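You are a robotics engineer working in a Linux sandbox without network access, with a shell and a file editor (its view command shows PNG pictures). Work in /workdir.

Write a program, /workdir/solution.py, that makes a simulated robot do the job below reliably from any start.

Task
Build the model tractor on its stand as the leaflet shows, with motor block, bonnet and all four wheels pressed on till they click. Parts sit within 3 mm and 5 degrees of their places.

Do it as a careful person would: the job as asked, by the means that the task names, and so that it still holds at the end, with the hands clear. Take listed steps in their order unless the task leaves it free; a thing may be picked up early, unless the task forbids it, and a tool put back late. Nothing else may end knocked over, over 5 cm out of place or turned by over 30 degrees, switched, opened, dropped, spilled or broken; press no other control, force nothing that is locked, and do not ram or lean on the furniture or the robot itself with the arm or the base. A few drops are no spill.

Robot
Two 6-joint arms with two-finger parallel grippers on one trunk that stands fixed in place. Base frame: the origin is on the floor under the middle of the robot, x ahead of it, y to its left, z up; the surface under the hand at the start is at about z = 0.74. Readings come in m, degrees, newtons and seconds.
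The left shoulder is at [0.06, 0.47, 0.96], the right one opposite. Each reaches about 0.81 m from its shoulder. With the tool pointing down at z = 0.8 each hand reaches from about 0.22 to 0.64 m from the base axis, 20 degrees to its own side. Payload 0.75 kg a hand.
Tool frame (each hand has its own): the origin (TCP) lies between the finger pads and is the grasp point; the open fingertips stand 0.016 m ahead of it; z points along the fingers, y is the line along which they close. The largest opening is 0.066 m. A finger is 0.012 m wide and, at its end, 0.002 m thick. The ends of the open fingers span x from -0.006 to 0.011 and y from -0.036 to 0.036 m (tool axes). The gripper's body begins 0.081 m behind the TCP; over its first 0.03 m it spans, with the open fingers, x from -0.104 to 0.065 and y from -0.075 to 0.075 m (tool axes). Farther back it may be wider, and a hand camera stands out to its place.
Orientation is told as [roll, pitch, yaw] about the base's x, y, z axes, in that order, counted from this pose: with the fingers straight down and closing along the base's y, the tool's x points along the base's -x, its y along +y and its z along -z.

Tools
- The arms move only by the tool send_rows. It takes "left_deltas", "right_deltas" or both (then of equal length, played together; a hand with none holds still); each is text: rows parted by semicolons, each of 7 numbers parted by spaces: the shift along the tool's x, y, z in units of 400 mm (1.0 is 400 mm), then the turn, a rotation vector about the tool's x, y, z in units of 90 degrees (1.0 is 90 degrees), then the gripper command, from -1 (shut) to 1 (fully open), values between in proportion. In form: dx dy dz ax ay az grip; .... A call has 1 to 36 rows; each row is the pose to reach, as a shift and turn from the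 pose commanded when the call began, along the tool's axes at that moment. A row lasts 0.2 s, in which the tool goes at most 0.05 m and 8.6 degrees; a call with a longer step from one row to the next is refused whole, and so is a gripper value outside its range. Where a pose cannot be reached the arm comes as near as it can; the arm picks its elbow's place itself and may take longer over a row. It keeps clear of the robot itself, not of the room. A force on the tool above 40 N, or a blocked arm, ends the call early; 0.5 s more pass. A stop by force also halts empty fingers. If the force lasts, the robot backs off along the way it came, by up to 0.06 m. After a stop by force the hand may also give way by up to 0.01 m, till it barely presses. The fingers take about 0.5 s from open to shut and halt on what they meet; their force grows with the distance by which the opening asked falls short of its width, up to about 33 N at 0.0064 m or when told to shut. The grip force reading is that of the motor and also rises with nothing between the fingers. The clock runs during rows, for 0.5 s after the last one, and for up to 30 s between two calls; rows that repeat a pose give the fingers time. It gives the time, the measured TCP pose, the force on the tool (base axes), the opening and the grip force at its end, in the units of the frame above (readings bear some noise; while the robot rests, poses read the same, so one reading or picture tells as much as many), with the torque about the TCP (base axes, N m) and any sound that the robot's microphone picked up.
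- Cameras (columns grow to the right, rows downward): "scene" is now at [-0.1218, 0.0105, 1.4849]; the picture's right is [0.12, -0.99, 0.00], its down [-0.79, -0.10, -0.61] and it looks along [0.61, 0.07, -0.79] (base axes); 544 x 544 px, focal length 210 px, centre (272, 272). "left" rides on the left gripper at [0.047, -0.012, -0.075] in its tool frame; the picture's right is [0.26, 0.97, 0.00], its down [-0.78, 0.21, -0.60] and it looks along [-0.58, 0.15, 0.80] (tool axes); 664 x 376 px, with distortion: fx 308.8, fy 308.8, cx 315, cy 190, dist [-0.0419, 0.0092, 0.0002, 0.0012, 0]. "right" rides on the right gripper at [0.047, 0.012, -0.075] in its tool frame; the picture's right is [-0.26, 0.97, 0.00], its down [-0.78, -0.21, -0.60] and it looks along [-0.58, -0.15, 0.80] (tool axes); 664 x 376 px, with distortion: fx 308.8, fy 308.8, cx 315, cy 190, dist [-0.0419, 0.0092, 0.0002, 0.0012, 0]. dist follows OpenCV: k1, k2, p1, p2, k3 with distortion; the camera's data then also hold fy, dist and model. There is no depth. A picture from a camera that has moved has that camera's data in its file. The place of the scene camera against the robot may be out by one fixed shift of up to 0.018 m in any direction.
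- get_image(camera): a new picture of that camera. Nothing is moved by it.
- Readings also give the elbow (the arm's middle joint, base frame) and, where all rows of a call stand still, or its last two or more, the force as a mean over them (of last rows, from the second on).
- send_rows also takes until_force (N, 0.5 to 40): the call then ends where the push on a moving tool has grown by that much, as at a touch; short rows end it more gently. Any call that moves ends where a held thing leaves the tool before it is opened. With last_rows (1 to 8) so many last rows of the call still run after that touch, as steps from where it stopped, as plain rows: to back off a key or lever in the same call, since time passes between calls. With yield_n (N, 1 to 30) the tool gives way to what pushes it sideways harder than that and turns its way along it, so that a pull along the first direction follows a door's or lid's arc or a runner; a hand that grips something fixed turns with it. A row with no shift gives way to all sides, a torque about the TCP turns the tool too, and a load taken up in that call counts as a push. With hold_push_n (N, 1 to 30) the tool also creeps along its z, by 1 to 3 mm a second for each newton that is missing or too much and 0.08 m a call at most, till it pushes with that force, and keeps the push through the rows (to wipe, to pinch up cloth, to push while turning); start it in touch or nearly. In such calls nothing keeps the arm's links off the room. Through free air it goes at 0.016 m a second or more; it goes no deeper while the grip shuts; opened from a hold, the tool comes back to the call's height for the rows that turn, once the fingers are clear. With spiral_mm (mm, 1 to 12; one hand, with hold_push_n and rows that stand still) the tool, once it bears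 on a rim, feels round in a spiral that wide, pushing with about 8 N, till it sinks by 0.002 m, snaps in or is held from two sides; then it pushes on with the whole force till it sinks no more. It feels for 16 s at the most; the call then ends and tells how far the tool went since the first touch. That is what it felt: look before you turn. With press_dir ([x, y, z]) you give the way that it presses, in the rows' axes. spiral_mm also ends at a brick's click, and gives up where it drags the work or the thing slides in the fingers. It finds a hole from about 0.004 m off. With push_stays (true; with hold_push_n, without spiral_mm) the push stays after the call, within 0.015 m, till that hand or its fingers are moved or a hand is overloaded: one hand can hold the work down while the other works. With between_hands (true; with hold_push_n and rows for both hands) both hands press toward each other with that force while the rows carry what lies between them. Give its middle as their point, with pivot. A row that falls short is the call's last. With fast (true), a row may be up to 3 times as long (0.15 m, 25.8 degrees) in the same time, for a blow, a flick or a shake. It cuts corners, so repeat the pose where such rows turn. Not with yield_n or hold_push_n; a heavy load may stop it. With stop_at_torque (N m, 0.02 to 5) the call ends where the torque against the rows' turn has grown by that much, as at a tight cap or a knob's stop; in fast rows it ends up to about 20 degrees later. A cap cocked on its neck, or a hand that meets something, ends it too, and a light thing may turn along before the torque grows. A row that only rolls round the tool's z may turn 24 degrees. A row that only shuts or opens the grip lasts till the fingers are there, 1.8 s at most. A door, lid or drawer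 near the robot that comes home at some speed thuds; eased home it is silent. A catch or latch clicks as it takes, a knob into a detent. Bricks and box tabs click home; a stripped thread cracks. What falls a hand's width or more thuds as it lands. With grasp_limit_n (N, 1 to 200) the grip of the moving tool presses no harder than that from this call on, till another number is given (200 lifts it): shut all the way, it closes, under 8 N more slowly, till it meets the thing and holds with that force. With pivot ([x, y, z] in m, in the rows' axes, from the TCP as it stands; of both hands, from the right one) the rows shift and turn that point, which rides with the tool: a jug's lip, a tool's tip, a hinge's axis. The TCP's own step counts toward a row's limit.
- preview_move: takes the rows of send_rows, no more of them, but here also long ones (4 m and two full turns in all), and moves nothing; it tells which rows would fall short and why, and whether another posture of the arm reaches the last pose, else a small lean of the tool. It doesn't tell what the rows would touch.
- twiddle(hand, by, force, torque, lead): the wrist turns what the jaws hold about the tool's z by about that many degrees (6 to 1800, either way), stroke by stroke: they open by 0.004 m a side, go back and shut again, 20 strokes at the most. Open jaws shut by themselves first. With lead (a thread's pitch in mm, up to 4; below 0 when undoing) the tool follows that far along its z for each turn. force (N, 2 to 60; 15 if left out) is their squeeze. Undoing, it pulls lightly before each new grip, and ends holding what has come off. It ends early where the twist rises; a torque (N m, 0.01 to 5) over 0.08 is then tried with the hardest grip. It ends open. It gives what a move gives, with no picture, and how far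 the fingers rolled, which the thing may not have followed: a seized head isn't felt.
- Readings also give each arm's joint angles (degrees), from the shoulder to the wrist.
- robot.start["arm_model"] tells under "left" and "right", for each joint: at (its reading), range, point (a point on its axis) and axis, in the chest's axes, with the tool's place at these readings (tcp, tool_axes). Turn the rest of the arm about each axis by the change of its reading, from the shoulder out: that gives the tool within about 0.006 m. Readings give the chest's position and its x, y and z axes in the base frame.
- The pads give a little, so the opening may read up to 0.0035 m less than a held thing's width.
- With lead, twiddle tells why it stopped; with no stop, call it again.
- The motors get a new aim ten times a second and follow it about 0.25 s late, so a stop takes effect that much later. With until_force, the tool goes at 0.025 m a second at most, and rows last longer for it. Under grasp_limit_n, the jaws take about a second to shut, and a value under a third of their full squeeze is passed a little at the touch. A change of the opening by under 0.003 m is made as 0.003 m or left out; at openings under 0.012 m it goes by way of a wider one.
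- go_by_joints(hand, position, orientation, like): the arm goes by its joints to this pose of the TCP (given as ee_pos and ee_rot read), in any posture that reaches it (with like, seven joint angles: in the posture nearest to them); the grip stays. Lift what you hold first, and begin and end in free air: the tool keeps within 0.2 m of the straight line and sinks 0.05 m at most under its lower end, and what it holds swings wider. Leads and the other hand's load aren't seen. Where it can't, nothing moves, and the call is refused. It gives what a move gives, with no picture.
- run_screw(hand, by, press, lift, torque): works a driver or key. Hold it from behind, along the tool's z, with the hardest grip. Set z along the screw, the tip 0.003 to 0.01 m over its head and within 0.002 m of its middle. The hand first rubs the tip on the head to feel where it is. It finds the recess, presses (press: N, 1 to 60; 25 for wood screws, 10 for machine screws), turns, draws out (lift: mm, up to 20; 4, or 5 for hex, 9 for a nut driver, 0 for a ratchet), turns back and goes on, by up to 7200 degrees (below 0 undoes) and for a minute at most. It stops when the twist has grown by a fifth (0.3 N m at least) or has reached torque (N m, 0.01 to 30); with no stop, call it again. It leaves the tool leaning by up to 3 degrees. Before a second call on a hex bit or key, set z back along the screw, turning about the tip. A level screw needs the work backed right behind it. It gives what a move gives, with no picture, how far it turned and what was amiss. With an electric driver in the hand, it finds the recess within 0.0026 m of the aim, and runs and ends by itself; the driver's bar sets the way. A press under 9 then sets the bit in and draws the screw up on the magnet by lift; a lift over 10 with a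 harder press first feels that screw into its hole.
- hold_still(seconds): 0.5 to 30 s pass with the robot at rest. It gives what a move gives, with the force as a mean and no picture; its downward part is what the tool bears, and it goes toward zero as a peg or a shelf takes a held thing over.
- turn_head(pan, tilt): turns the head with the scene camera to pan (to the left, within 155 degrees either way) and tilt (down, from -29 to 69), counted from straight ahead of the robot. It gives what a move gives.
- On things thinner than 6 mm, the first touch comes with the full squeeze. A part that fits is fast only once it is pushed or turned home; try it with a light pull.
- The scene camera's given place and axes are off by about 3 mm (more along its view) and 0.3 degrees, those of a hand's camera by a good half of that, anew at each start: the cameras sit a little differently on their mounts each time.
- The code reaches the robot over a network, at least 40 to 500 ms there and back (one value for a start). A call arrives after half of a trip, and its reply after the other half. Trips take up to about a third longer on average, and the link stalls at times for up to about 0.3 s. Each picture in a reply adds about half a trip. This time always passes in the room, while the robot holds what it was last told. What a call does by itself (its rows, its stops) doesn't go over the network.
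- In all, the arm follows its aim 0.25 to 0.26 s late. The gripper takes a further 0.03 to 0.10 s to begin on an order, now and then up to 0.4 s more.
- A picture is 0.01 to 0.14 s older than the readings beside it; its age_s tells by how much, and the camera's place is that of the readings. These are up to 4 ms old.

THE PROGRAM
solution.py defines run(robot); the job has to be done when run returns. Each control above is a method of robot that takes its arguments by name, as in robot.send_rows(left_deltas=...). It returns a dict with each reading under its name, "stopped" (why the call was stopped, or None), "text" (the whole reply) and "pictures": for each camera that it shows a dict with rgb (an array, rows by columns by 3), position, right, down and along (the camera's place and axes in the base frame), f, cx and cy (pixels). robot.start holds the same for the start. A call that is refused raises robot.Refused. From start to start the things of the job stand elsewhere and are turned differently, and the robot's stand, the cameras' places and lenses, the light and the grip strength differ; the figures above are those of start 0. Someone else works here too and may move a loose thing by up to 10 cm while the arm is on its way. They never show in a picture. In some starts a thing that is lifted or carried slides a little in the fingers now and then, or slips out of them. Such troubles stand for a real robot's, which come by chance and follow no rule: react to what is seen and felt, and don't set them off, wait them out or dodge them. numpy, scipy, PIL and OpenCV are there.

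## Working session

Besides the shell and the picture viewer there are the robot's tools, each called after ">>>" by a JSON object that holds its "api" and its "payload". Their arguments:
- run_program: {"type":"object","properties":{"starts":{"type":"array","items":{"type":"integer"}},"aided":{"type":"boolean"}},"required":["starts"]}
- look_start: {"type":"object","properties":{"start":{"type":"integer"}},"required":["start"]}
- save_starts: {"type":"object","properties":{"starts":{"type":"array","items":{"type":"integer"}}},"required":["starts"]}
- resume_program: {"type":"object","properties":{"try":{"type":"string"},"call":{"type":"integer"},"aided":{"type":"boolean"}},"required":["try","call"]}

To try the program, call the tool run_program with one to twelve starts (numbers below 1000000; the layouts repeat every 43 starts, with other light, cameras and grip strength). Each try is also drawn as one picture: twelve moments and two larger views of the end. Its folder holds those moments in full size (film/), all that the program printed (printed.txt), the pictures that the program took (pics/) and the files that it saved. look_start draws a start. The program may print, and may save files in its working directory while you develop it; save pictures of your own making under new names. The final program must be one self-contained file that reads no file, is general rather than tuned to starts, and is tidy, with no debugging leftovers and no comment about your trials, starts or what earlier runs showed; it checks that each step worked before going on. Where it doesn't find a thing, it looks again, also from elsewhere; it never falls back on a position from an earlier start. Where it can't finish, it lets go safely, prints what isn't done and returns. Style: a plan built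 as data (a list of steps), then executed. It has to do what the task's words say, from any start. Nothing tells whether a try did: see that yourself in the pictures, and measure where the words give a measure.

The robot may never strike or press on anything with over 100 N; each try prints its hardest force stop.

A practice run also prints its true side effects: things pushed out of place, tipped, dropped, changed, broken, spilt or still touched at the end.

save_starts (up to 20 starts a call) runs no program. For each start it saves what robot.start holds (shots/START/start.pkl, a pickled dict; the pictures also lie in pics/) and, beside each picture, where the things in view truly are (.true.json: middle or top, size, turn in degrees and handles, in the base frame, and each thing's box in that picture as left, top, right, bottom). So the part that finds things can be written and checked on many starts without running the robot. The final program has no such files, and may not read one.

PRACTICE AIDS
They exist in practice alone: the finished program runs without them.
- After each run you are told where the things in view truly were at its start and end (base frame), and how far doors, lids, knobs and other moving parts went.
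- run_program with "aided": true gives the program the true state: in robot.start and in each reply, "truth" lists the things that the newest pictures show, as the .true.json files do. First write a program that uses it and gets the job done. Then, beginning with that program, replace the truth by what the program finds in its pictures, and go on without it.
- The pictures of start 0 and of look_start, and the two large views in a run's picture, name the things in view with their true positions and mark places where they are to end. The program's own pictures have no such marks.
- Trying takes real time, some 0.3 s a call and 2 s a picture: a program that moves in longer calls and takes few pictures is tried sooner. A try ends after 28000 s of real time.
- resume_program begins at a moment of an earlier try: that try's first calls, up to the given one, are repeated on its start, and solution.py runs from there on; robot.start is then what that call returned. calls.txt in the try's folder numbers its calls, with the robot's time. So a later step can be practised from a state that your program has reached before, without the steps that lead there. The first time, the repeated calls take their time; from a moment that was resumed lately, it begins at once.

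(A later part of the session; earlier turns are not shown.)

```bash
cd /workdir; cat src/e_arms.py
```

```text
# ---------------------------------------------------------------- the arms


def about(axis, radians):
    c, s = np.cos(radians), np.sin(radians)
    return np.array([[[1, 0, 0], [0, c, -s], [0, s, c]], [[c, 0, s], [0, 1, 0], [-s, 0, c]],
                     [[c, -s, 0], [s, c, 0], [0, 0, 1]]][axis])


class Linkage:
    """An arm's geometry: waist, shoulder, elbow and a wrist of three joints. Angles are in radians."""
    JOINTS = ((2, -1), (1, 1), (1, 1), (0, -1), (1, 1), (0, -1))
    DRIVEN = [0, 1, 3, 4, 5, 6]
    FLANGE = np.array([-Z, Y, X]).T
    BULK = Model(hand(40)[-4:]).corners

    def __init__(self, model, chest):
        points = apply(chest, np.array(model['point']) * 1000)
        tool = chest @ squared_up(model['tool_axes'], np.array(model['tcp']) * 1000)
        self.base = shift(*points[1])
        self.upper, self.fore, self.hand = np.linalg.norm(np.diff([*points[[1, 3, 5]], tool[:3, 3]], axis=0), axis=1)
        room = np.radians(np.array(model['range']) - np.array(model['at'])[:, None])[self.DRIVEN]
        axes = np.array(model['axis'])[self.DRIVEN] @ chest[:3, :3].T
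        room *= np.sign((self.motion(self.angles(tool))[1][3:].T * axes).sum(1))[:, None]
        self.lowest, self.highest = np.sort(self.angles(tool)[:, None] + room).T

    @property
    def shoulder(self):
        return self.base[:3, 3]

    def tool(self, angles):
        return self.motion(angles)[0]

    def motion(self, angles):
        """The tool's pose, and how it shifts and turns in the base frame with each joint."""
        rotation, place, axes, pivots = self.base[:3, :3], self.shoulder, [], []
        for (axis, sign), value, length in zip(self.JOINTS, angles, (0, self.upper, self.fore, 0, 0, self.hand)):
            axes.append(rotation[:, axis] * sign)
            pivots.append(place)
            rotation = rotation @ about(axis, sign * value)
            place = place + rotation[:, 0] * length
        return pose(rotation @ self.FLANGE, place), np.c_[np.cross(axes, place - pivots), axes].T

    def wrist(self, tool):
        return (tool[..., :3, 3] - self.hand * tool[..., :3, 2] - self.shoulder) @ self.base[:3, :3]

    def angles(self, tool):
        """The joint angles for one pose or for an array of poses."""
        x, y, z = np.moveaxis(self.wrist(tool), -1, 0)
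        a, b = self.upper, self.fore
        bend = np.arccos(np.clip((x * x + y * y + z * z - a * a - b * b) / (2 * a * b), -1, 1))
        waist = np.arctan2(y, x)
        pitch = bend - np.arctan2(z, np.hypot(x, y)) - np.arctan2(b * np.sin(bend), a + b * np.cos(bend))
        cw, sw, cp, sp = np.cos(waist), np.sin(waist), np.cos(pitch), np.sin(pitch)
        forearm = np.stack([cw * cp, sw * cp, -sp, -sw, cw, 0 * cw, cw * sp, sw * sp, cp], -1).reshape(*x.shape, 3, 3)
        n = forearm @ self.base[:3, :3].T @ tool[..., :3, :3] @ self.FLANGE.T
        return np.stack([-waist, pitch - bend, bend, -np.arctan2(n[..., 1, 0], -n[..., 2, 0]),
                         np.arccos(np.clip(n[..., 0, 0], -1, 1)), -np.arctan2(n[..., 0, 1], n[..., 0, 2])], -1)

    def spare(self, tool):
        """How far poses lie inside the arm's reach: in mm of stretch or from its platform, or in half degrees of a joint."""
        angles, stretch = self.angles(tool), np.linalg.norm(self.wrist(tool), axis=-1)
        joints = np.minimum(np.minimum(angles - self.lowest, self.highest - angles).min(-1) - 0.14, angles[..., 4] - 0.2)
        x, z = (tool[..., row, :3] @ self.BULK.T + tool[..., row, 3:] for row in (0, 2))
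        platform = np.maximum(x - 190, z - 900).min(-1)
        return np.min([stretch - 200, self.upper + self.fore - 9 - stretch, np.degrees(joints) * 2, platform], axis=0)

    def reaches(self, tool):
        return self.spare(tool) > 0


# ---------------------------------------------------------------- what the robot believes


class Belief:
    """A Kalman filter over the arms' errors, the cameras' mounts and the poses of the things."""
    SIZE = 180

    def __init__(self):
        self.members = []
        self.covariance = np.zeros((self.SIZE, self.SIZE))

    def enrol(self, member, covariance):
        first = self.members[-1].slot.stop if self.members else 0
        member.belief, member.slot = self, slice(first, first + len(covariance))
        self.members.append(member)
        self.covariance[member.slot, member.slot] = covariance

    def rewrite(self, slot, rows, noise):
        """Makes one member's error a linear function of all errors, plus fresh noise."""
        change = np.eye(self.SIZE)
        change[slot] = rows
        self.covariance = change @ self.covariance @ change.T
        self.covariance[slot, slot] += noise

    def relation(self, viewer, frame):
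        """The pose of frame in viewer, its covariance and how it depends on all errors."""
        viewer_pose, viewer_rows = viewer.linearised() if viewer else (np.eye(4), np.zeros((6, self.SIZE)))
        frame_pose, frame_rows = frame.linearised()
        relative = inverse(viewer_pose) @ frame_pose
        rows = frame_rows - adjoint(inverse(relative)) @ viewer_rows
        return relative, rows @ self.covariance @ rows.T + spread(0.05, 0.03), rows

    def absorb(self, viewer, frame, fit):
        """Takes in a fit that was made against the relation of these two."""
        expected, prior, rows = self.relation(viewer, frame)
        gain = self.covariance @ rows.T @ np.linalg.inv(prior)
        posterior = np.linalg.inv(np.linalg.inv(prior) + fit.information)
        self.covariance = self.covariance - gain @ (prior - posterior) @ gain.T
        self.covariance = (self.covariance + self.covariance.T) / 2
        corrections = gain @ untwist(inverse(expected) @ fit.in_camera)
        for member in self.members:
            member.correct(corrections[member.slot])

    def constrain(self, viewer, frame, jacobian, misses, spreads):
        """Takes in that some measures of the frame's pose in viewer should grow by misses."""
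        expected, prior, _ = self.relation(viewer, frame)
        weighted = np.transpose(jacobian) / np.square(spreads)
        step = np.linalg.solve(np.linalg.inv(prior) + weighted @ jacobian, weighted @ misses)
        self.absorb(viewer, frame, Fit(expected @ twist(step), weighted @ jacobian, 1.0, 0))


class Frame:
    """An estimated pose that rides on a parent (an arm or another frame) or stands on the table."""

    def __init__(self, belief, parent, local, covariance):
        self.parent, self.local = parent, local
        belief.enrol(self, covariance)

    @property
    def pose(self):
        return self.parent.pose @ self.local if self.parent else self.local

    def linearised(self):
        rows = np.zeros((6, Belief.SIZE))
        if self.parent:
            rows = adjoint(inverse(self.local)) @ self.parent.linearised()[1]
        rows[:, self.slot] += np.eye(6)
        return self.pose, rows

    def correct(self, step):
        self.local = self.local @ twist(step)

    def own(self, covariance, axes):
        """A covariance that is given in other axes, in the frame's own."""
        carry = adjoint(inverse(self.pose) @ axes)
        return carry @ covariance @ carry.T

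    def loosen(self, covariance, axes):
        self.belief.covariance[self.slot, self.slot] += self.own(covariance, axes)

    def restart(self, parent, local, covariance, axes):
        self.parent, self.local = parent, local
        self.belief.rewrite(self.slot, 0, self.own(covariance, axes))

    def hand_to(self, parent):
        """The frame stays where it is and rides on another parent from now on."""
        where, rows = self.linearised()
        self.parent, self.local = parent, inverse(parent.pose) @ where if parent else where
        if parent:
            rows = rows - adjoint(inverse(self.local)) @ parent.linearised()[1]
        self.belief.rewrite(self.slot, rows, 0)


# ---------------------------------------------------------------- the robot

WIDEST = 66.0


def read_tool(readings, name):
    rotation = Rotation.from_euler('xyz', readings[name + '_ee_rot'], degrees=True).as_matrix()
    return pose(rotation @ np.diag([-1.0, 1, -1]), np.array(readings[name + '_ee_pos']) * 1000)


@lru_cache(maxsize=None)
def finger_model(gap):
    return Model(fingers(gap))


@lru_cache(maxsize=None)
def hand_model(gap):
    return Model(hand(gap))


@lru_cache(maxsize=None)
def hand_cloud(gap):
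    """Points round a hand, with a margin."""
    return np.vstack([hand_model(gap).shell[first::8] + 7 * way for first, way in enumerate((X, -X, Y, -Y, Z, -Z))])


class Arm(Linkage):
    """One arm as it truly stands: its base is a little off, and its joint angles are the read ones plus a fixed
    offset and a wobble that changes with posture. Readings and commands count in the nominal linkage."""
    OFFSET = np.radians([1.0, 1.0, 1.0, 3.5, 3.5, 3.5])
    WOBBLE = np.radians([0.04, 0.08, 0.1, 0.18, 0.18, 0.18])
    BASE = np.r_[4.0, 2.5, 1.5, np.radians([0.3, 0.5, 0.1])]
    STIFFNESS = np.array([70.0, 260, 240, 50, 70, 9.5]) * 1000
    # By how much each joint trails its command: alone, and for each mm of the lever by which the hand weighs on it.
    DROOP = np.radians([[0, 0.23, -0.07, 0, 0, 0], [0, 0.0028, 0.00135, 0.007, 0.002, 0]])
    FRICTION = np.radians([[0.07, 0.09, 0.22, 0.13, 0.18, 0.16], [0, 0.0015, 0.0007, 0, 0, 0]])

    def __init__(self, name, start, belief):
        geometry = start['arm_model'][name], squared_up(start['chest axes'], np.array(start['chest position']) * 1000)
        super().__init__(*geometry)
        self.nominal, self.name, self.side = Linkage(*geometry), name, np.sign(self.shoulder[1])
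        self.aim, self.aim_exact = read_tool(start, name), False
        self.read, self.gap = self.nominal.angles(self.aim), start[name + '_finger_gap'] * 1000
        self.errors, self.sense, self.trim = np.zeros((2, 6)), np.zeros(6), np.zeros(6)
        self.opening, self.cast = WIDEST, np.array([1.03, 1.0, 0.96])
        belief.enrol(self, np.diag(np.r_[self.OFFSET, self.WOBBLE, self.BASE] ** 2))
        self.mount = inverse(self.aim) @ Picture(start['pictures'][name]).read_pose
        self.camera = Frame(belief, self, self.mount, spread(1.7, 0.18))

    @property
    def joints(self):
        return self.read + self.errors.sum(0)

    @property
    def pose(self):
        return self.tool(self.joints)

    def linearised(self):
        tool, jacobian = self.motion(self.joints)
        rows = np.zeros((6, Belief.SIZE))
        rows[:, self.slot] = np.c_[np.tile(np.kron(np.eye(2), tool[:3, :3].T) @ jacobian, 2), adjoint(inverse(tool) @ self.base)]
        return tool, rows

    def correct(self, step):
        self.errors += step[:12].reshape(2, 6)
        self.base = self.base @ twist(step[12:])

    def update(self, tool):
        """Takes in a new reading of the tool's pose."""
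        read = self.nominal.angles(tool)
        kept = np.exp(-abs(read - self.read).sum())
        wobble = slice(self.slot.start + 6, self.slot.start + 12)
        self.belief.rewrite(wobble, np.eye(Belief.SIZE)[wobble] * kept, np.diag(self.WOBBLE ** 2) * (1 - kept ** 2))
        self.errors[1] *= kept
        self.read = read

    def lag(self, joints):
        """How far the joints trail their commands in this posture, given the sense in which each last turned."""
        tool, jacobian = self.motion(joints)
        lever = jacobian[2] + np.cross(jacobian[3:].T, -120 * tool[:3, 2])[:, 2]
        return self.DROOP[0] + self.DROOP[1] * lever + self.sense * (self.FRICTION[0] + self.FRICTION[1] * abs(lever))

    def orders_for(self, path):
        """The joint angles to command for a path. A first order takes up the slack of joints that turn round."""
        orders = []
        for before, joints in zip([self.joints] + path, path):
            turning, lag = np.clip((joints - before) / 0.008, -1, 1), self.lag(before)
            self.sense = self.sense + abs(turning) * (np.sign(turning) - self.sense)
            slack = self.lag(before) - lag
            if not orders and abs(slack).max() > 0.005:
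                orders.append(self.read + lag + self.trim + 0.8 * slack)
            orders.append(joints - self.errors.sum(0) + self.lag(joints) + self.trim)
        return orders

    def anchor(self):
        """Takes the present command as the one that holds the arm, free of contact, where it is."""
        self.trim = self.nominal.angles(self.aim) - self.read - self.lag(self.joints)

    def point_motion(self, point):
        """How a point in the tool shifts, and how the tool turns, with each joint."""
        tool, jacobian = self.motion(self.joints)
        return jacobian[:3] + np.cross(jacobian[3:].T, tool[:3, :3] @ point).T, jacobian[3:]

    def sag(self, force, point):
        """How far the soft joints must be commanded beyond their place to push with this force at a point in the tool."""
        return self.point_motion(point)[0].T @ force / self.STIFFNESS

    def sway(self, step, point, way):
        """Steps of waist and wrist, which stick least, that shift a point in the tool across the way."""
        shifts, turns = self.point_motion(point)
        across = np.eye(3) - np.outer(way, way)
        system = np.vstack([across @ shifts, 0.3 * way @ shifts, 25 * turns, np.diag([10.0, 500, 500, 4, 4, 4])])
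        return np.linalg.lstsq(system, np.r_[across @ step, np.zeros(10)], rcond=None)[0]

    def lose_aim(self, trailing=True):
        self.aim, self.aim_exact = self.nominal.tool(self.read + trailing * self.lag(self.joints)), False

    def rows(self, aims):
        steps = [untwist(inverse(self.aim) @ aim) / ([400] * 3 + [np.pi / 2] * 3) for aim in aims]
        return '; '.join(' '.join(f'{value:.6f}' for value in (*step, self.opening / WIDEST * 2 - 1)) for step in steps)

    def aims_through(self, orders, pace):
        """Commanded poses, one a row, along a path in joint space; pace is the longest step in mm.
        A quick motion waits a row at each corner, so as not to cut it."""
        aims, before = [], self.nominal.angles(self.aim)
        for order in orders:
            samples = [self.nominal.tool(joints) for joints in np.linspace(before, order, 5)]
            mm, degrees = 4 * np.max([apart(a, b) for a, b in zip(samples, samples[1:])], axis=0)
            count = max(1, int(np.ceil(max(mm / pace, degrees / 7.5, abs(order - before).max() / 0.2))))
            aims += [self.nominal.tool(joints) for joints in np.linspace(before, order, count + 1)[1:]]
            aims += aims[-1:] * int(mm / count > 14)
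            before = order
        return aims


class Rig:
    """The robot's controls, with the book-keeping that they need."""

    def __init__(self, robot):
        self.robot, self.belief, self.clicks = robot, Belief(), 0
        self.arms = self.left, self.right = [Arm(name, robot.start, self.belief) for name in ('left', 'right')]

    def other(self, arm):
        return self.right if arm is self.left else self.left

    def note(self, reply):
        for arm in self.arms:
            arm.update(read_tool(reply, arm.name))
            arm.gap = reply[arm.name + '_finger_gap'] * 1000
        self.clicks += 'snap' in reply['text'] or 'click' in reply['text']
        return reply['stopped'] or ('out of reach' if 'out of reach' in reply['text'] else '')

    def play(self, arm, aims, **manner):
        """Sends commanded poses, one a row. True if the motion was stopped."""
        for first in range(0, len(aims), 36):
            piece = aims[first:first + 36]
            stopped = self.note(self.robot.send_rows(**{arm.name + '_deltas': arm.rows(piece)}, **manner))
            if stopped:
                arm.lose_aim('now the measured one' not in stopped)
                return True
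            arm.aim = piece[-1]
        return False

    def command(self, arm, orders, pace):
        aims = arm.aims_through(orders, pace)
        return self.play(arm, aims + aims[-1:])

    def grip(self, arm, opening):
        arm.opening = min(opening, WIDEST)
        self.play(arm, [arm.aim])

    def resync(self, arm):
        """At first and after a stop the commanded pose is known only roughly; an absolute move in free air makes it exact."""
        if not arm.aim_exact:
            angles = Rotation.from_matrix(arm.aim[:3, :3] @ np.diag([-1.0, 1, -1])).as_euler('xyz', degrees=True)
            with suppress(self.robot.Refused):
                reply = self.robot.go_by_joints(hand=arm.name, position=list(arm.aim[:3, 3] / 1000), orientation=list(angles))
                arm.aim_exact = not self.note(reply)

    def picture(self, arm):
        picture = Picture(self.robot.get_image(camera=arm.name)['pictures'][arm.name])
        arm.update(picture.read_pose @ inverse(arm.mount))
        return self.develop(arm, picture)

    def develop(self, arm, picture):
        """Gives a picture its pose, the fingers' place in it and the table's white."""
        picture.pose = arm.camera.pose
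        picture.block(finger_model(round(arm.gap, 1)), arm.pose)
        picture.block(hand_model(round(self.other(arm).gap)), self.other(arm).pose)
        grid = picture.grid(6).reshape(-1, 2)
        x, y, _ = picture.ground(grid).T
        column, row = grid[picture.shows(grid) & (x > 260) & (x < 660) & (abs(y) < 480)].T
        if len(row) > 50:
            rgb = cv2.blur(picture.rgb, (3, 3))[row, column]
            red = rgb[:, 0] / arm.cast[0]
            picture.white = (arm.cast * np.percentile(red[red > 0.5 * np.percentile(red, 93)], 60)).astype(np.float32)
            bright, red_over_green, green_over_blue = picture.tones(rgb).T
            table = rgb[(bright > -0.25) & (abs(red_over_green) < 0.08) & (abs(green_over_blue) < 0.1) & (rgb.max(1) < 250)]
            if len(table) > 100:
                arm.cast += (np.median(table / table[:, 1:2], axis=0) - arm.cast) * len(table) / (len(table) + 1000)
        picture.restore_red()
        return picture
```

```bash
cd /workdir; cat src/f_kit.py src/g_space.py
```

```text
# ---------------------------------------------------------------- the parts and how they can be held


FINGERTIP = np.array([3.0, 0, 16.4])
PAD = FINGERTIP - list(itertools.product((-3, 0, 3), [0], range(3, 13)))


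@dataclass
class Grip:
    """Two faces of a part that the fingers can take, and how much is to be said against them.
    A grip that is not fit for building serves only to turn the part over. step: the degrees between its directions."""
    middle: tuple
    axis: np.ndarray
    width: float
    cost: float = 0.0
    builds: bool = True
    step: int = 15


@dataclass(eq=False)
class Grasp:
    """A grip from one direction: tool is the tool's pose in the part's axes."""
    tool: np.ndarray
    width: float
    cost: float
    builds: bool


@dataclass(eq=False)
class Kind:
    """turns: how many turns about its z leave the part looking the same. travel: how far it goes onto its pegs.
    contrast: how well its edges show against a board."""
    name: str
    model: Model
    grips: list
    turns: int = 1
    travel: float = 8.0
    clicks: bool = False
    contrast: float = 1.0

    @cached_property
    def likenesses(self):
        return np.array([turn(Z, 360 * count / self.turns) for count in range(self.turns)])

    @cached_property
    def grasps(self):
        grasps, shell = [], self.model.shell
        directions = [(grip, degrees) for grip in self.grips for degrees in range(0, 360, grip.step)]
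        for (grip, degrees), side, (depth, shallow) in itertools.product(directions, SIDES, ((5.0, 0), (0.0, 5), (-5.0, 15))):
            middle, axis, width = grip.middle, grip.axis, grip.width
            along = apply(turn(axis, degrees), X if axis is Z else Z)
            tool = pose(np.array([np.cross(side * axis, along), side * axis, along]).T, middle) @ shift(*Z * depth - FINGERTIP)
            if max(self.model.distance(apply(tool, PAD + Y * pad * width / 2)).min() for pad in SIDES) > 2.3:
                continue
            body, closed, opened = apply(inverse(tool), shell), hand_model(width), hand_model(min(WIDEST, width + 8))
            if all(closed.distance(body + X * aside).min() > -1.2 for aside in (2, -2)) and all(
                    opened.distance(body + Z * back).min() > 1.5 for back in (10, 22)):
                grasps.append(Grasp(tool, width, grip.cost + shallow, grip.builds))
        return grasps

    @cached_property
    def sockets(self):
        return [middle for solid, middle in zip(self.model.solids, self.model.middles) if middle[2] < 0 and solid.colour == 'black']

    @cached_property
    def centre_of_mass(self):
        axes = [np.linspace(low, high, 25) for low, high in zip(self.model.extremes.min(0), self.model.extremes.max(0))]
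        grid = np.array(np.meshgrid(*axes)).reshape(3, -1).T
        return grid[self.model.distance(grid) < 0].mean(0)

    @cached_property
    def rests(self):
        """The turns in which the part can lie on a table, each with the angle by which it may be tipped."""
        ways = unit(np.array([[np.cos(t), np.sin(t)] for t in np.radians(np.arange(0, 360, 5))]))
        rests = []
        for down in np.vstack([np.eye(3), -np.eye(3), self.model.hull.equations[:, :3]]):
            lying = swing(down, -Z)
            points = apply(lying, self.model.extremes - self.centre_of_mass)
            rise = points[:, 2] - points[:, 2].min()
            margin = (points[rise < 0.4, :2] @ ways.T).max(0).min()
            rests.append((lying, np.degrees(np.arctan2(margin, -points[:, 2].min()))))
        distinct = []
        for lying, tipping in sorted(rests, key=lambda rest: -rest[1] - 3 * (abs(rest[0][2, :3]).max() > 0.9999)):
            if tipping > 4.5 and all(angle(lying[2, :3], (known @ like)[2, :3]) > 25
                                   for known, _ in distinct for like in self.likenesses):
                distinct.append((lying, tipping))
        return distinct

    @cached_property
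    def flips(self):
        """The turns about its middle after which the part fills much the same space and may be mistaken for itself."""
        body = self.model.shell[::5]
        turns = [shift(*self.centre_of_mass) @ pose(turned) @ shift(*-self.centre_of_mass)
                 for turned in Rotation.create_group('O').as_matrix()]
        return self.unlike([flip for flip in turns if np.mean(self.model.distance(apply(flip, body)) > 3) < 0.25], 10)

    def alike(self, where, others, degrees):
        """Whether the part at this pose is turned much as at another one, or at one of several."""
        traces = np.einsum('aij,bij->ab', (where @ self.likenesses)[:, :3, :3], np.reshape(others, (-1, 4, 4))[:, :3, :3])
        return traces.max(initial=-1) >= 1 + 2 * np.cos(np.radians(degrees))

    def unlike(self, poses, degrees):
        """Leaves out each pose that is turned like an earlier one."""
        kept = []
        for where in poses:
            if not self.alike(where, kept, degrees):
                kept.append(where)
        return kept

    def standing(self, turned, x, y, floor):
        """The pose with that turn in which the part's middle is over x, y and it touches the floor."""
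        middle = apply(turned, self.model.middle)
        return shift(x - middle[0], y - middle[1], floor - apply(turned, self.model.extremes)[:, 2].min()) @ turned


ROUND = 24

CHASSIS = Kind('chassis', Model(chassis()), [Grip((-19, 0, 72), Y, 30), Grip((14, 0, 60), Y, 26)])
MOTOR = Kind('motor block', Model(motor()), [Grip((2, 0, 15), Y, 27), Grip((0, 0, 14), X, 58, 15, False),
                                             Grip((0, 0, 15), Z, 30, 0, False)], clicks=True)
GRILLE = Kind('grille', Model(grille()), [Grip((-6.5, 0, 22), Y, 30), Grip((-4, 0, 12), Y, 30, 5), Grip((0, 0, 15), X, 16, 0, False),
                                          Grip((0, 0, 15), Z, 30, 0, False)], contrast=0.7)
DASH = Kind('dash', Model(dash()), [Grip((0, 0, 19), Y, 30), Grip((0, 0, 18), X, 20, 3)])
BONNET = Kind('bonnet', Model(bonnet()), [Grip((-5, 0, 7), Y, 33), Grip((0, 0, 7), Z, 14, 0, False)], clicks=True)
REAR_WHEEL = Kind('rear wheel', Model(rear_wheel()), [Grip((29, 0, 10.5), Z, 21)], ROUND, 16.5, True)
FRONT_WHEEL = Kind('front wheel', Model(front_wheel()), [Grip((0, 0, 6.5), Y, 48), Grip((14, 0, 6.5), Z, 13, 10)], ROUND, 9.6, True)
BALLAST = Kind('ballast', Model(ballast()), [Grip((0, 0, 11), Y, 34), Grip((4, 0, 11), Y, 34, 6), Grip((0, 0, 11), X, 18),
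                                             Grip((0, 0, 9), Z, 18, 0, False)], 2)
SEAT = Kind('seat', Model(seat()), [Grip((-2, 0, 16), Y, 30), Grip((0, 0, 14), X, 27, 20)])
MUDGUARD = Kind('mudguard', Model(mudguard()), [Grip((0, -0.5, 10), X, 28, step=5), Grip((0, 16, 26), X, 56, 90),
                                                Grip((0, 16, 30), Y, 18, 70)])
ROLL_BAR = Kind('roll bar', Model(roll_bar()), [Grip((0, 0, 58), Y, 49, 15), Grip((0, 0, 29), Y, 38, 5), Grip((0, 0, 6), Y, 38),
                                                Grip((0, 0, 6), X, 10)], 2)
STEERING_WHEEL = Kind('steering wheel', Model(steering_wheel()), [Grip((0, 0, 15), Y, 33)], ROUND)
AIR_CLEANER = Kind('air cleaner', Model(air_cleaner()), [Grip((0, 0, 17), Y, 16)], ROUND)
EXHAUST = Kind('exhaust', Model(exhaust()), [Grip((0, 0, 20), Y, 12)], ROUND)
WHEELS = REAR_WHEEL, FRONT_WHEEL
EASIEST_FIRST = [REAR_WHEEL, FRONT_WHEEL, BONNET, MUDGUARD, DASH, BALLAST, AIR_CLEANER, SEAT, MOTOR, ROLL_BAR, STEERING_WHEEL,
                 GRILLE, EXHAUST]


class Thing(Frame):
    """The chassis or one part. place: where on the chassis it has been fitted. source: where it was picked up.
    shunned: the grasps with which it could not be fitted."""

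    def __init__(self, belief, kind):
        super().__init__(belief, None, np.eye(4), spread(1, 1))
        self.kind, self.model, self.found = kind, kind.model, False
        self.place = self.source = self.taken_by = None
        self.held_gap, self.failures, self.shunned = 0.0, 0, []

    @property
    def middle(self):
        return apply(self.pose, self.model.middle)

    @property
    def grasp(self):
        """How the hand holds the thing at present."""
        return replace(self.taken_by, tool=inverse(self.local))

    @property
    def level(self):
        """The base's axes at the thing's middle."""
        return shift(*self.middle)


# ---------------------------------------------------------------- free space

DOWN = pose(np.diag([-1.0, 1, -1]))
CELL = 3.0
CELLS = np.dstack(np.meshgrid(np.arange(160, 760, CELL), np.arange(-540, 540, CELL), indexing='ij'))


def cell_of(points):
    index = np.clip(np.rint((points[..., :2] - CELLS[0, 0]) / CELL), 0, np.array(CELLS.shape[:2]) - 1).astype(int)
    return index[..., 0], index[..., 1]


def pointing(azimuth, lean=0.0, roll=0.0):
    """The tool's turn: down, leaning toward the azimuth, then rolled about its own z."""
    return turn(Z, azimuth) @ turn(Y, -lean) @ DOWN @ turn(Z, roll)


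def bearing(arm, point):
    return np.degrees(np.arctan2(*(point - arm.shoulder)[1::-1]))


class Space:
    """What a hand and its load must keep clear of: a cloud of points, a height for each cell and a far limit."""

    def __init__(self, clouds, floor, far):
        self.points, self.floor, self.far = np.vstack([np.zeros((0, 3))] + clouds), floor, far

    def room(self, model, where):
        """How far the model is from touching anything, up to 15 mm."""
        corners = apply(where, model.corners)
        low, high = corners.min(0) - 15, corners.max(0) + 15
        near = self.points[((self.points > low) & (self.points < high)).all(1)]
        beyond = np.maximum(self.far - corners[:, 0] + 0.58 * (corners[:, 2] - TABLE), corners[:, 2] - 1080)
        return min(model.distance(apply(inverse(where), near)).min(initial=15), beyond.min(),
                   (corners[:, 2] - self.floor[cell_of(corners)]).min())

    def route(self, arm, goal, bodies):
        """Joint angles that lead to the goal, and by how much that way falls short of being roomy. If need be the
        hand backs out, rises over the things and comes in along its fingers. bodies: (model, pose in the tool)."""
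        def room(tool):
            return min(self.room(model, tool @ offset) for model, offset in bodies)

        def raised(tool, height):
            inward = unit((arm.shoulder - tool[:3, 3]) * [1, 1, 0])
            options = (moved(tool, Z * max(0, height - tool[2, 3]) + inward * mm) for mm in (0, 20, 45, 80))
            return next(filter(arm.reaches, options), tool)

        @lru_cache(maxsize=None)
        def shortfall(a, b):
            worst = 0.0
            for joints in np.linspace(a, b, 2 + int(abs(np.subtract(b, a)).max() / 0.045))[1:]:
                tool = arm.tool(joints)
                wanted = min(12, *(end - 1 + 0.1 * apart(tool, at)[0] for end, at in zip(rooms, ends)))
                free = room(tool)
                if free < min(wanted - 2, 3):
                    return np.inf
                worst = max(worst, wanted - free)
            return worst

        ends = start, _ = arm.pose, goal
        rooms, ways = [room(end) for end in ends], []
        exits = [[end, *filter(arm.reaches, (end @ shift(z=-35), end @ shift(z=-90)))] for end in ends]
        for out, back in itertools.product(*exits):
            low, high = sorted((out[2, 3], back[2, 3]))
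            for height in (low, max(high, low + 40), 910, 960, 1010, 1060):
                tools = [start, out, raised(out, height), raised(back, height), back, goal]
                tools = [start] + [b for a, b in zip(tools, tools[1:]) if not np.allclose(a, b)]
                length = sum(apart(a, b)[0] + 30 for a, b in zip(tools, tools[1:]))
                ways.append((length, [tuple(arm.angles(tool)) for tool in tools]))
        best = None, np.inf
        for _, corners in sorted(ways):
            worst = 0.0
            for leg in zip(corners, corners[1:]):
                worst = worst if worst >= best[1] else max(worst, shortfall(*leg))
            if worst < best[1]:
                best = list(np.array(corners[1:] or corners)), worst
            if worst < 1:
                break
        return best
```

```bash
cd /workdir; cat src/h_ways.py src/i_skills.py
```

```text
# ---------------------------------------------------------------- choosing how to take a part to its place

REGRASP, LEEWAY = 45.0, 1.8


def strain(arm, tools, upright=0.006):
    """What is to be said against each of these tool poses; infinite where the arm cannot work there."""
    lean = np.degrees(np.arccos(np.clip(-tools[..., 2, 2], -1, 1)))
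    spare = np.min([arm.spare(near) for near in (tools, tools @ shift(z=-30), shift(z=30) @ tools)], axis=0)
    return np.where((spare > 0) & (lean < 76), upright * lean ** 2 + np.interp(spare, (0, 8, 20), (30, 6, 0)), np.inf)


@dataclass
class Hold:
    """An arm's tool pose on a part that stands at some pose."""
    cost: float
    arm: Arm = None
    where: np.ndarray = None
    tool: np.ndarray = None
    grasp: Grasp = None


NO_HOLD = Hold(np.inf)


class Planner:
    """Finds the cheapest chain of grasps, with stops on the table between them if need be."""

    def __init__(self, arms, kind, goal, stops, space, shunned):
        """goal: the pose at which the part is to end. stops: gives (pose, cost) for places to set it down."""
        self.arms, self.kind, self.goal, self.space, self.find_stops = arms, kind, goal, space, stops
        self.rooms = {}
        self.tools = np.array([grasp.tool for grasp in kind.grasps])
        self.costs = np.array([grasp.cost + sum(max(0, 30 - 0.6 * apart(grasp.tool, bad.tool)[1]) for bad in shunned)
                               for grasp in kind.grasps])
        self.finish = np.array([[self.to_goal(arm, grasp).cost for grasp in kind.grasps] for arm in arms])

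    def hold(self, arm, where, grasp, fitting=False, leeway=0.0):
        """The best way to have this grasp on the part at this pose. What was planned with a margin is later
        allowed some leeway."""
        wheres = where @ self.kind.likenesses
        costs = strain(arm, wheres @ grasp.tool, 0.03 if fitting else 0.006)
        hand = hand_model(min(WIDEST, grasp.width + (4 if fitting else 8)))
        for index in np.argsort(costs)[:min(6, (costs < 150).sum())]:
            tool, room = wheres[index] @ grasp.tool, 15.0
            for near in (tool, tool @ shift(z=-22), moved(tool, where[:3, 2] * 14 if fitting else Z * 14)):
                room = room if room < 0.5 - leeway else min(room, self.room(hand, near))
            if room >= 0.5 - leeway:
                return Hold(costs[index] + 5 * max(0, 4 - room), arm, wheres[index], tool, grasp)
        return NO_HOLD

    def room(self, hand, tool):
        key = hand, tool.tobytes()
        if key not in self.rooms:
            self.rooms[key] = self.space.room(hand, tool)
        return self.rooms[key]

    def to_goal(self, arm, grasp, leeway=0.0):
        return self.hold(arm, self.goal, grasp, True, leeway) if grasp.builds else NO_HOLD

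    def rough(self, where, leeway=0.0):
        """For each arm and grasp, the cost at this pose with only the table in the way."""
        tools = (where @ self.kind.likenesses)[:, None] @ self.tools
        floor = apply(where, self.kind.model.extremes)[:, 2].min()
        usable = tools[..., 2, 2] < -0.3
        for index, grasp in enumerate(self.kind.grasps):
            lowest = (tools[:, index, 2, :3] @ hand_model(min(WIDEST, grasp.width + 8)).extremes.T).min(1)
            usable[:, index] &= lowest + tools[:, index, 2, 3] > floor + 1.5 - leeway
        costs = np.full((len(self.arms), *usable.shape), np.inf, np.float32)
        costs[:, usable] = [strain(arm, tools[usable]) for arm in self.arms]
        return costs.min(1)

    @cached_property
    def stops(self):
        """The poses for a stop, what each grasp costs at each, and what it costs to go on from each."""
        wheres, extra = zip(*self.find_stops())
        costs = np.array([self.rough(where) for where in wheres])
        onward = self.finish
        for _ in range(3):
            values = (costs + self.costs + onward).min((1, 2)) + extra + REGRASP
            onward = np.minimum(self.finish, (costs + values[:, None, None]).min(0))
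        return wheres, values, onward

    def cheapest_pick(self, where, onward, leeway=0.0):
        bounds = self.rough(where, leeway) + self.costs + onward
        best = NO_HOLD
        for flat in np.argsort(bounds, axis=None):
            side, index = np.unravel_index(flat, bounds.shape)
            if bounds[side, index] >= best.cost:
                break
            hold = self.hold(self.arms[side], where, self.kind.grasps[index], leeway=leeway)
            if hold.cost + self.costs[index] + onward[side, index] < best.cost:
                best = replace(hold, cost=hold.cost + self.costs[index] + onward[side, index])
        return best

    def pick(self, where):
        direct = self.cheapest_pick(where, self.finish, LEEWAY)
        return direct if direct.cost < 1.4 * REGRASP else self.cheapest_pick(where, self.stops[2], LEEWAY)

    def stop(self, arm, grasp):
        """Where best to set down a part that is held by this grasp."""
        wheres, values, onward = self.stops
        bounds = values + strain(arm, np.array(wheres)[:, None] @ self.kind.likenesses @ grasp.tool).min(1)
        best = NO_HOLD
        for index in np.argsort(bounds)[:200]:
            if bounds[index] >= best.cost - 10:
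                break
            hold = self.hold(arm, wheres[index], grasp)
            if hold.cost < np.inf:
                cost = hold.cost + max(values[index], self.cheapest_pick(hold.where, onward).cost + REGRASP)
                best = replace(hold, cost=cost) if cost < best.cost else best
        return best


# ---------------------------------------------------------------- looking and moving

WIDE_SEARCH = (14, 10, 8, 5, 3, 2, 2)


class Trouble(Exception):
    """A step cannot be done as things stand."""


class Bench:
    """The robot at the table: what it knows of the things, and how it looks at them and moves among them."""

    def __init__(self, robot, kinds):
        self.rig = Rig(robot)
        self.belief, self.arms = self.rig.belief, self.rig.arms
        self.chassis = Thing(self.belief, CHASSIS)
        self.parts = [Thing(self.belief, kind) for kind in kinds]
        self.ground, self.floor, self.far = Ground(), np.full(CELLS.shape[:2], TABLE + 100), 640.0

    @property
    def things(self):
        """All that is known to stand somewhere; fitted parts count as part of the chassis."""
        return [thing for thing in (self.chassis, *self.parts) if thing.found and thing.place is None]

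    def load(self, arm):
        return next((thing for thing in self.things if thing.parent is arm), None)

    def space(self, without, hand=None, far=0.0):
        clouds = [apply(thing.pose, thing.model.shell) for thing in self.things if thing is not without]
        if hand:
            clouds.append(apply(hand.pose, hand_cloud(round(hand.gap, -1))))
        return Space(clouds, self.floor, max(far, self.far))

    def check_load(self, arm):
        """Notices when the hand has lost its load, which is then taken to lie below it."""
        load = self.load(arm)
        if load and arm.gap < load.held_gap - 7:
            below = load.kind.standing(pose(load.pose[:3, :3]), *load.middle[:2], BOARD)
            load.restart(None, below, spread(20, 20), below)
            raise Trouble(f'the {load.kind.name} slipped out of the fingers')

    def drive(self, arm, orders, pace):
        """Commands joint angles. True if the motion was stopped."""
        stopped = self.rig.command(arm, orders, pace)
        self.check_load(arm)
        return stopped

    def move(self, arm, path, pace):
        return self.drive(arm, arm.orders_for([arm.angles(tool) for tool in path]), pace)

    def creep(self, arm, goal):
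        """A short leg through free air. The next one counts from where the hand has truly come to rest."""
        if not self.move(arm, [goal], 6.0) and apart(arm.pose, goal)[0] < 6:
            arm.anchor()

    def route(self, arm, goal):
        load = self.load(arm)
        bodies = [(hand_model(round(max(arm.gap, arm.opening))), np.eye(4))] + ([(load.model, load.local)] if load else [])
        return self.space(load, self.rig.other(arm), max(arm.pose[0, 3], goal[0, 3]) + 40).route(arm, goal, bodies)

    def travel(self, arm, goal):
        self.rig.resync(arm)
        path, shortfall = self.route(arm, goal)
        if path is None:
            raise Trouble('there is no free way for the hand')
        arm.trim = np.zeros(6)
        pace = 10.0 if shortfall > 3 else 28.0 if self.load(arm) else 42.0
        if self.drive(arm, arm.orders_for(path), pace) or apart(arm.pose, goal)[0] > 22:
            arm.lose_aim()
            raise Trouble('the hand was held up on its way')
        arm.anchor()

    def back_off(self, arm):
        """Draws a hand that is close to something back along its fingers."""
        behind = arm.pose @ shift(z=-30)
        if self.space(self.load(arm)).room(hand_model(round(arm.gap)), arm.pose) < 10 and arm.reaches(behind):
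            self.move(arm, [behind], 6.0)

    def park(self, arm):
        home = shift(300, arm.side * 360, 1020) @ pointing(-arm.side * 20)
        if apart(arm.pose, home)[0] > 40:
            self.travel(arm, home)

    def viewpoint(self, arm, point, distance, azimuth=0.0, lean=0.0, roll=0.0):
        """A free tool pose, as near as may be to the one asked for, that shows the point between the fingertips."""
        eye = arm.camera.local[:3, 3]
        sight = unit(np.array([0, 0, 15.0]) - eye)
        space = self.space(self.load(arm), self.rig.other(arm), point[0] + 20)
        options = itertools.product(range(-36, 49, 12), (1, 0.75, 0.5, 0), (0, 30, 70, 120))
        for more_lean, share, farther in sorted(options, key=lambda o: abs(o[0]) + (1 - o[1]) * 35 + o[2] * 0.4):
            turned = pointing(bearing(arm, point) + azimuth * share, lean + more_lean, roll * share)
            tool = shift(*point) @ turned @ shift(*-(eye + sight * (distance + farther)))
            if arm.spare(tool) > 4 and space.room(hand_model(WIDEST), tool) > 12:
                return tool
        raise Trouble('there is no place to look from')

    def look(self, arm, point, distance, **direction):
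        viewpoint = self.viewpoint(arm, np.array(point, float), distance, **direction)
        if arm.opening < WIDEST:
            self.rig.grip(arm, WIDEST)
        self.travel(arm, viewpoint)
        return self.rig.picture(arm)

    def measure(self, arm, picture, thing, jumps=(), spans=(8, 5, 3, 2, 2), least=0.25, others=(), start=None):
        """Fits the thing to the picture and, if enough of its edges are found, takes that in.
        jumps: other poses that it may have gone to unnoticed; one is believed if it fits clearly better."""
        expected, covariance, _ = self.belief.relation(arm.camera, thing)
        view = inverse(arm.camera.pose)
        others = [(other.model, view @ other.pose) for other in others]
        fit = fit_edges(picture, thing.model, expected, covariance, spans, start, others)
        if len(jumps):
            loose = thing.own(spread(4, 8), thing.level)
            rivals = [fit_edges(picture, thing.model, view @ jump, covariance + loose, spans, None, others) for jump in jumps]
            rival = max(rivals, key=lambda rival: rival.support * min(rival.edges, 0.8 * fit.edges + 10))
            if rival.support > max(1.12 * fit.support + 0.02, least):
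                thing.loosen(spread(4, 8), thing.level)
                fit = fit_edges(picture, thing.model, expected, covariance + loose, (3, 2), rival.in_camera, others)
        if fit.support < least:
            return False
        self.belief.absorb(arm.camera, thing, fit)
        picture.pose = arm.camera.pose
        return True

    def check_fingers(self, arm, picture):
        """Learns from the fingers' outline how the camera sits on the hand."""
        picture.blocked[:] = np.inf
        expected, covariance, _ = self.belief.relation(arm.camera, arm)
        fit = fit_edges(picture, finger_model(round(arm.gap, 1)), expected, covariance, (14, 10, 6, 3, 2))
        fit.information = fit.information * 0.3
        self.belief.absorb(arm.camera, arm, fit)
        self.rig.develop(arm, picture)

    def level_chassis(self, where, mm, degrees):
        """Starts afresh from the knowledge that the stand is flat on the table, near this pose."""
        where = shift(*where[:2, 3], TABLE) @ turn(Z, heading(where))
        self.chassis.restart(None, where, spread((mm, mm, 0.4), (0.05, 0.05, degrees)), where)

    def seek_chassis(self, arm, picture):
        """Finds the chassis on its blue plate in a picture, however it is turned."""
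        chassis, grid = self.chassis, picture.grid(4)
        blue = likeness(picture.tones(cv2.blur(picture.rgb, (5, 5))[grid[..., 1], grid[..., 0]]), COLOUR_NAMES.index('blue'))
        points = picture.ground(grid[(blue > 0.3) & picture.shows(grid)].tolist() + [[0, 0]])
        points = points[(points[:, 0] > 220) & (points[:, 0] < 680) & (abs(points[:, 1]) < 200)]
        if len(points) < 60:
            return False
        centre = chassis.pose[:3, 3] if chassis.found else np.median(points, axis=0)
        yaws = heading(chassis.pose) + np.arange(-32, 33, 8) if chassis.found else range(0, 360, 8)
        view = inverse(picture.pose)
        window = Window(picture, apply(view, centre + Z * 44), 190, 4.0)
        guesses = sorted((window.match(chassis.model, view @ shift(*centre) @ turn(Z, yaw)) for yaw in yaws),
                         key=lambda guess: -guess[0])
        fits = [fit_edges(picture, chassis.model, guess, spread(12, 5), (14, 12, *WIDE_SEARCH[1:])) for _, guess in guesses[:5]]
        best = max(fits, key=lambda fit: fit.support)
        if not chassis.found:
            self.level_chassis(picture.pose @ best.in_camera, 40, 10)
        seen = best.edges > 200 and self.measure(arm, picture, chassis, (), (4, 3, 2, 2), 0.3, start=best.in_camera)
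        chassis.found |= seen
        return seen

    def calibrate(self, arm):
        """Finds the chassis and, by seeing it from several sides, the arm's own errors."""
        self.park(self.rig.other(arm))
        for point in ((450, 0), (380, 0), (520, 0), (450, 60), (450, -60)):
            picture = self.look(arm, self.chassis.middle if self.chassis.found else (*point, 770), 290, azimuth=arm.side * 20)
            self.check_fingers(arm, picture)
            if self.seek_chassis(arm, picture):
                break
        else:
            raise Trouble('the chassis is not to be seen')
        for azimuth, lean, roll in ((0, 0, 0), (0, 10, 50), (0, 10, -50), (arm.side * 40, 25, 0), (0, 20, -arm.side * 100)):
            picture = self.look(arm, self.chassis.middle, 200, azimuth=azimuth, lean=lean, roll=roll)
            if not self.measure(arm, picture, self.chassis, spans=WIDE_SEARCH, least=0.35):
                self.seek_chassis(arm, picture)

    def refind_chassis(self, arms):
        """Measures the chassis anew after it may have been shifted."""
        self.level_chassis(self.chassis.pose, 40, 10)
        for arm in arms:
            self.park(self.rig.other(arm))
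            views = ({}, {'lean': 15, 'roll': 50}, {'lean': 15, 'roll': -50})
            if not any(self.seek_chassis(arm, self.look(arm, self.chassis.middle, 220, **view)) for view in views):
                raise Trouble('the chassis is not to be seen')

    def overview(self):
        """Pictures of both sides of the table."""
        pictures = []
        for arm in self.arms[::-1]:
            self.park(self.rig.other(arm))
            for x, y in ((370, 90), (470, 170), (610, 160), (600, 340), (460, 370), (310, 400), (300, 230)):
                pictures.append(self.look(arm, (x, arm.side * y, BOARD), 270).without([self.chassis]))
        return pictures

    def survey(self, pictures):
        """Notes where these pictures show the parts that are still to be fitted."""
        pictures = [picture.without([]) for picture in pictures]
        loose = sorted((part for part in self.parts if part.place is None), key=lambda part: EASIEST_FIRST.index(part.kind))
        for part in loose:
            part.found = False
        for part in loose:
            for sighting in self.sightings(part, pictures)[:1]:
                self.assume(part, sighting)
                for picture in pictures:
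                    picture.block(part.model, part.pose)

    def sightings(self, part, pictures, near=None):
        """Where these pictures may show a part, the likeliest first."""
        sightings = []
        for point in candidates(pictures, part.kind, self.ground.front, 9):
            search = Search(pictures, part.kind, point)
            if search.pictures and (near is None or np.linalg.norm((point - near)[:2]) < 170):
                sightings = ranked(sightings + [search.refined(search.guesses(2))])
                if sightings[0].support > 0.36 * part.kind.contrast:
                    break
        return [sighting for sighting in sightings if sighting.support > 0.17 * part.kind.contrast]

    def assume(self, part, sighting):
        part.found = True
        part.restart(None, sighting.pose, spread(4, 6), sighting.pose)

    def nearer_arm(self, point):
        return min(self.arms, key=lambda arm: np.linalg.norm(arm.shoulder - point))

    def close_search(self, arm, part, views):
        others = [thing for thing in self.things if thing is not part]
        pictures = [self.look(arm, part.middle, 135 + part.model.reach, **view).without(others) for view in views]
        search = Search(pictures, part.kind, part.middle)
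        return search if len(search.pictures) == len(views) else None, pictures[-1]

    def inspect(self, part):
        """Makes sure from close pictures how a part lies. False if it is not where it was last seen."""
        arm = self.nearer_arm(part.middle)
        self.park(self.rig.other(arm))
        azimuths, leans = np.array([40.0, -25.0]) * arm.side * (-1) ** part.failures, (18, 3)
        if part.kind in WHEELS:
            along = np.degrees(np.arctan2(part.pose[1, 2], part.pose[0, 2])) - bearing(arm, part.middle)
            azimuths, leans = np.clip(wrap(along + np.array([0, 180])), -70, 70), (15, 15)
        search, picture = self.close_search(arm, part, [{'azimuth': a, 'lean': b} for a, b in zip(azimuths, leans)])
        ways = search.right_way_round(search.refined([Sighting(0, part.pose), *search.guesses(5)])) if search else []
        if not ways or ways[0].support < 0.22 * part.kind.contrast:
            return False
        ways = [way for way in ways if way.score > 0.85 * ways[0].score]
        if len(ways) > 1:
            search, picture = self.close_search(arm, part, [{'lean': 5, 'roll': side * 125} for side in SIDES])
            if search:
                again = [search.polished(way.pose) for way in ways]
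                ways = ranked(replace(new, score=old.score + new.score) for old, new in zip(ways, again))
        best = ways[0].pose
        if len(ways) > 1 and part.failures % 2 and part.kind.alike(best, part.pose, 30):
            best = ways[1].pose
        part.restart(arm.camera, inverse(arm.camera.pose) @ best, spread(1.2, 1.5), best @ shift(*part.model.middle))
        part.hand_to(None)
        self.measure(arm, picture, part, spans=(3, 2, 2), least=0.2 * part.kind.contrast)
        self.settle(part)
        return True

    def settle(self, thing):
        """Takes in that a thing's lowest point touches the table or a board."""
        foot = min(thing.model.extremes, key=lambda point: apply(thing.pose, point)[2])
        at, up = apply(thing.pose, foot), thing.pose[2, :3]
        levels = {min(BOARD, self.floor[cell_of(at + step * 9)]) for step in (X, -X, Y, -Y)}
        miss = min((level - at[2] for level in levels), key=abs)
        if abs(miss) < 6:
            self.belief.constrain(None, thing, [np.r_[up, np.cross(foot, up)]], [miss], [0.8])

    def confirm(self, part, sightings):
        """Looks closely at the likeliest sightings till one proves to be the part."""
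        for sighting in sightings[:3]:
            self.assume(part, sighting)
            if self.inspect(part):
                return True
        part.found = False
        return False

    def locate(self, part):
        """Finds a part where it was last, else round about, else anywhere on the table."""
        if part.found:
            point, arm = np.r_[part.middle[:2], BOARD], self.nearer_arm(part.middle)
            if self.inspect(part):
                return
            part.found = False
            pictures = [self.look(arm, point + step, 270).without(self.things) for step in circle(70, 4)]
            if self.confirm(part, self.sightings(part, pictures, point)):
                return
        pictures = self.overview()
        self.survey(pictures)
        others = [thing for thing in self.things if thing is not part]
        if not any(self.confirm(part, self.sightings(part, [picture.without(things) for picture in pictures]))
                   for things in (others, [])):
            raise Trouble(f'the {part.kind.name} is not to be seen')
```

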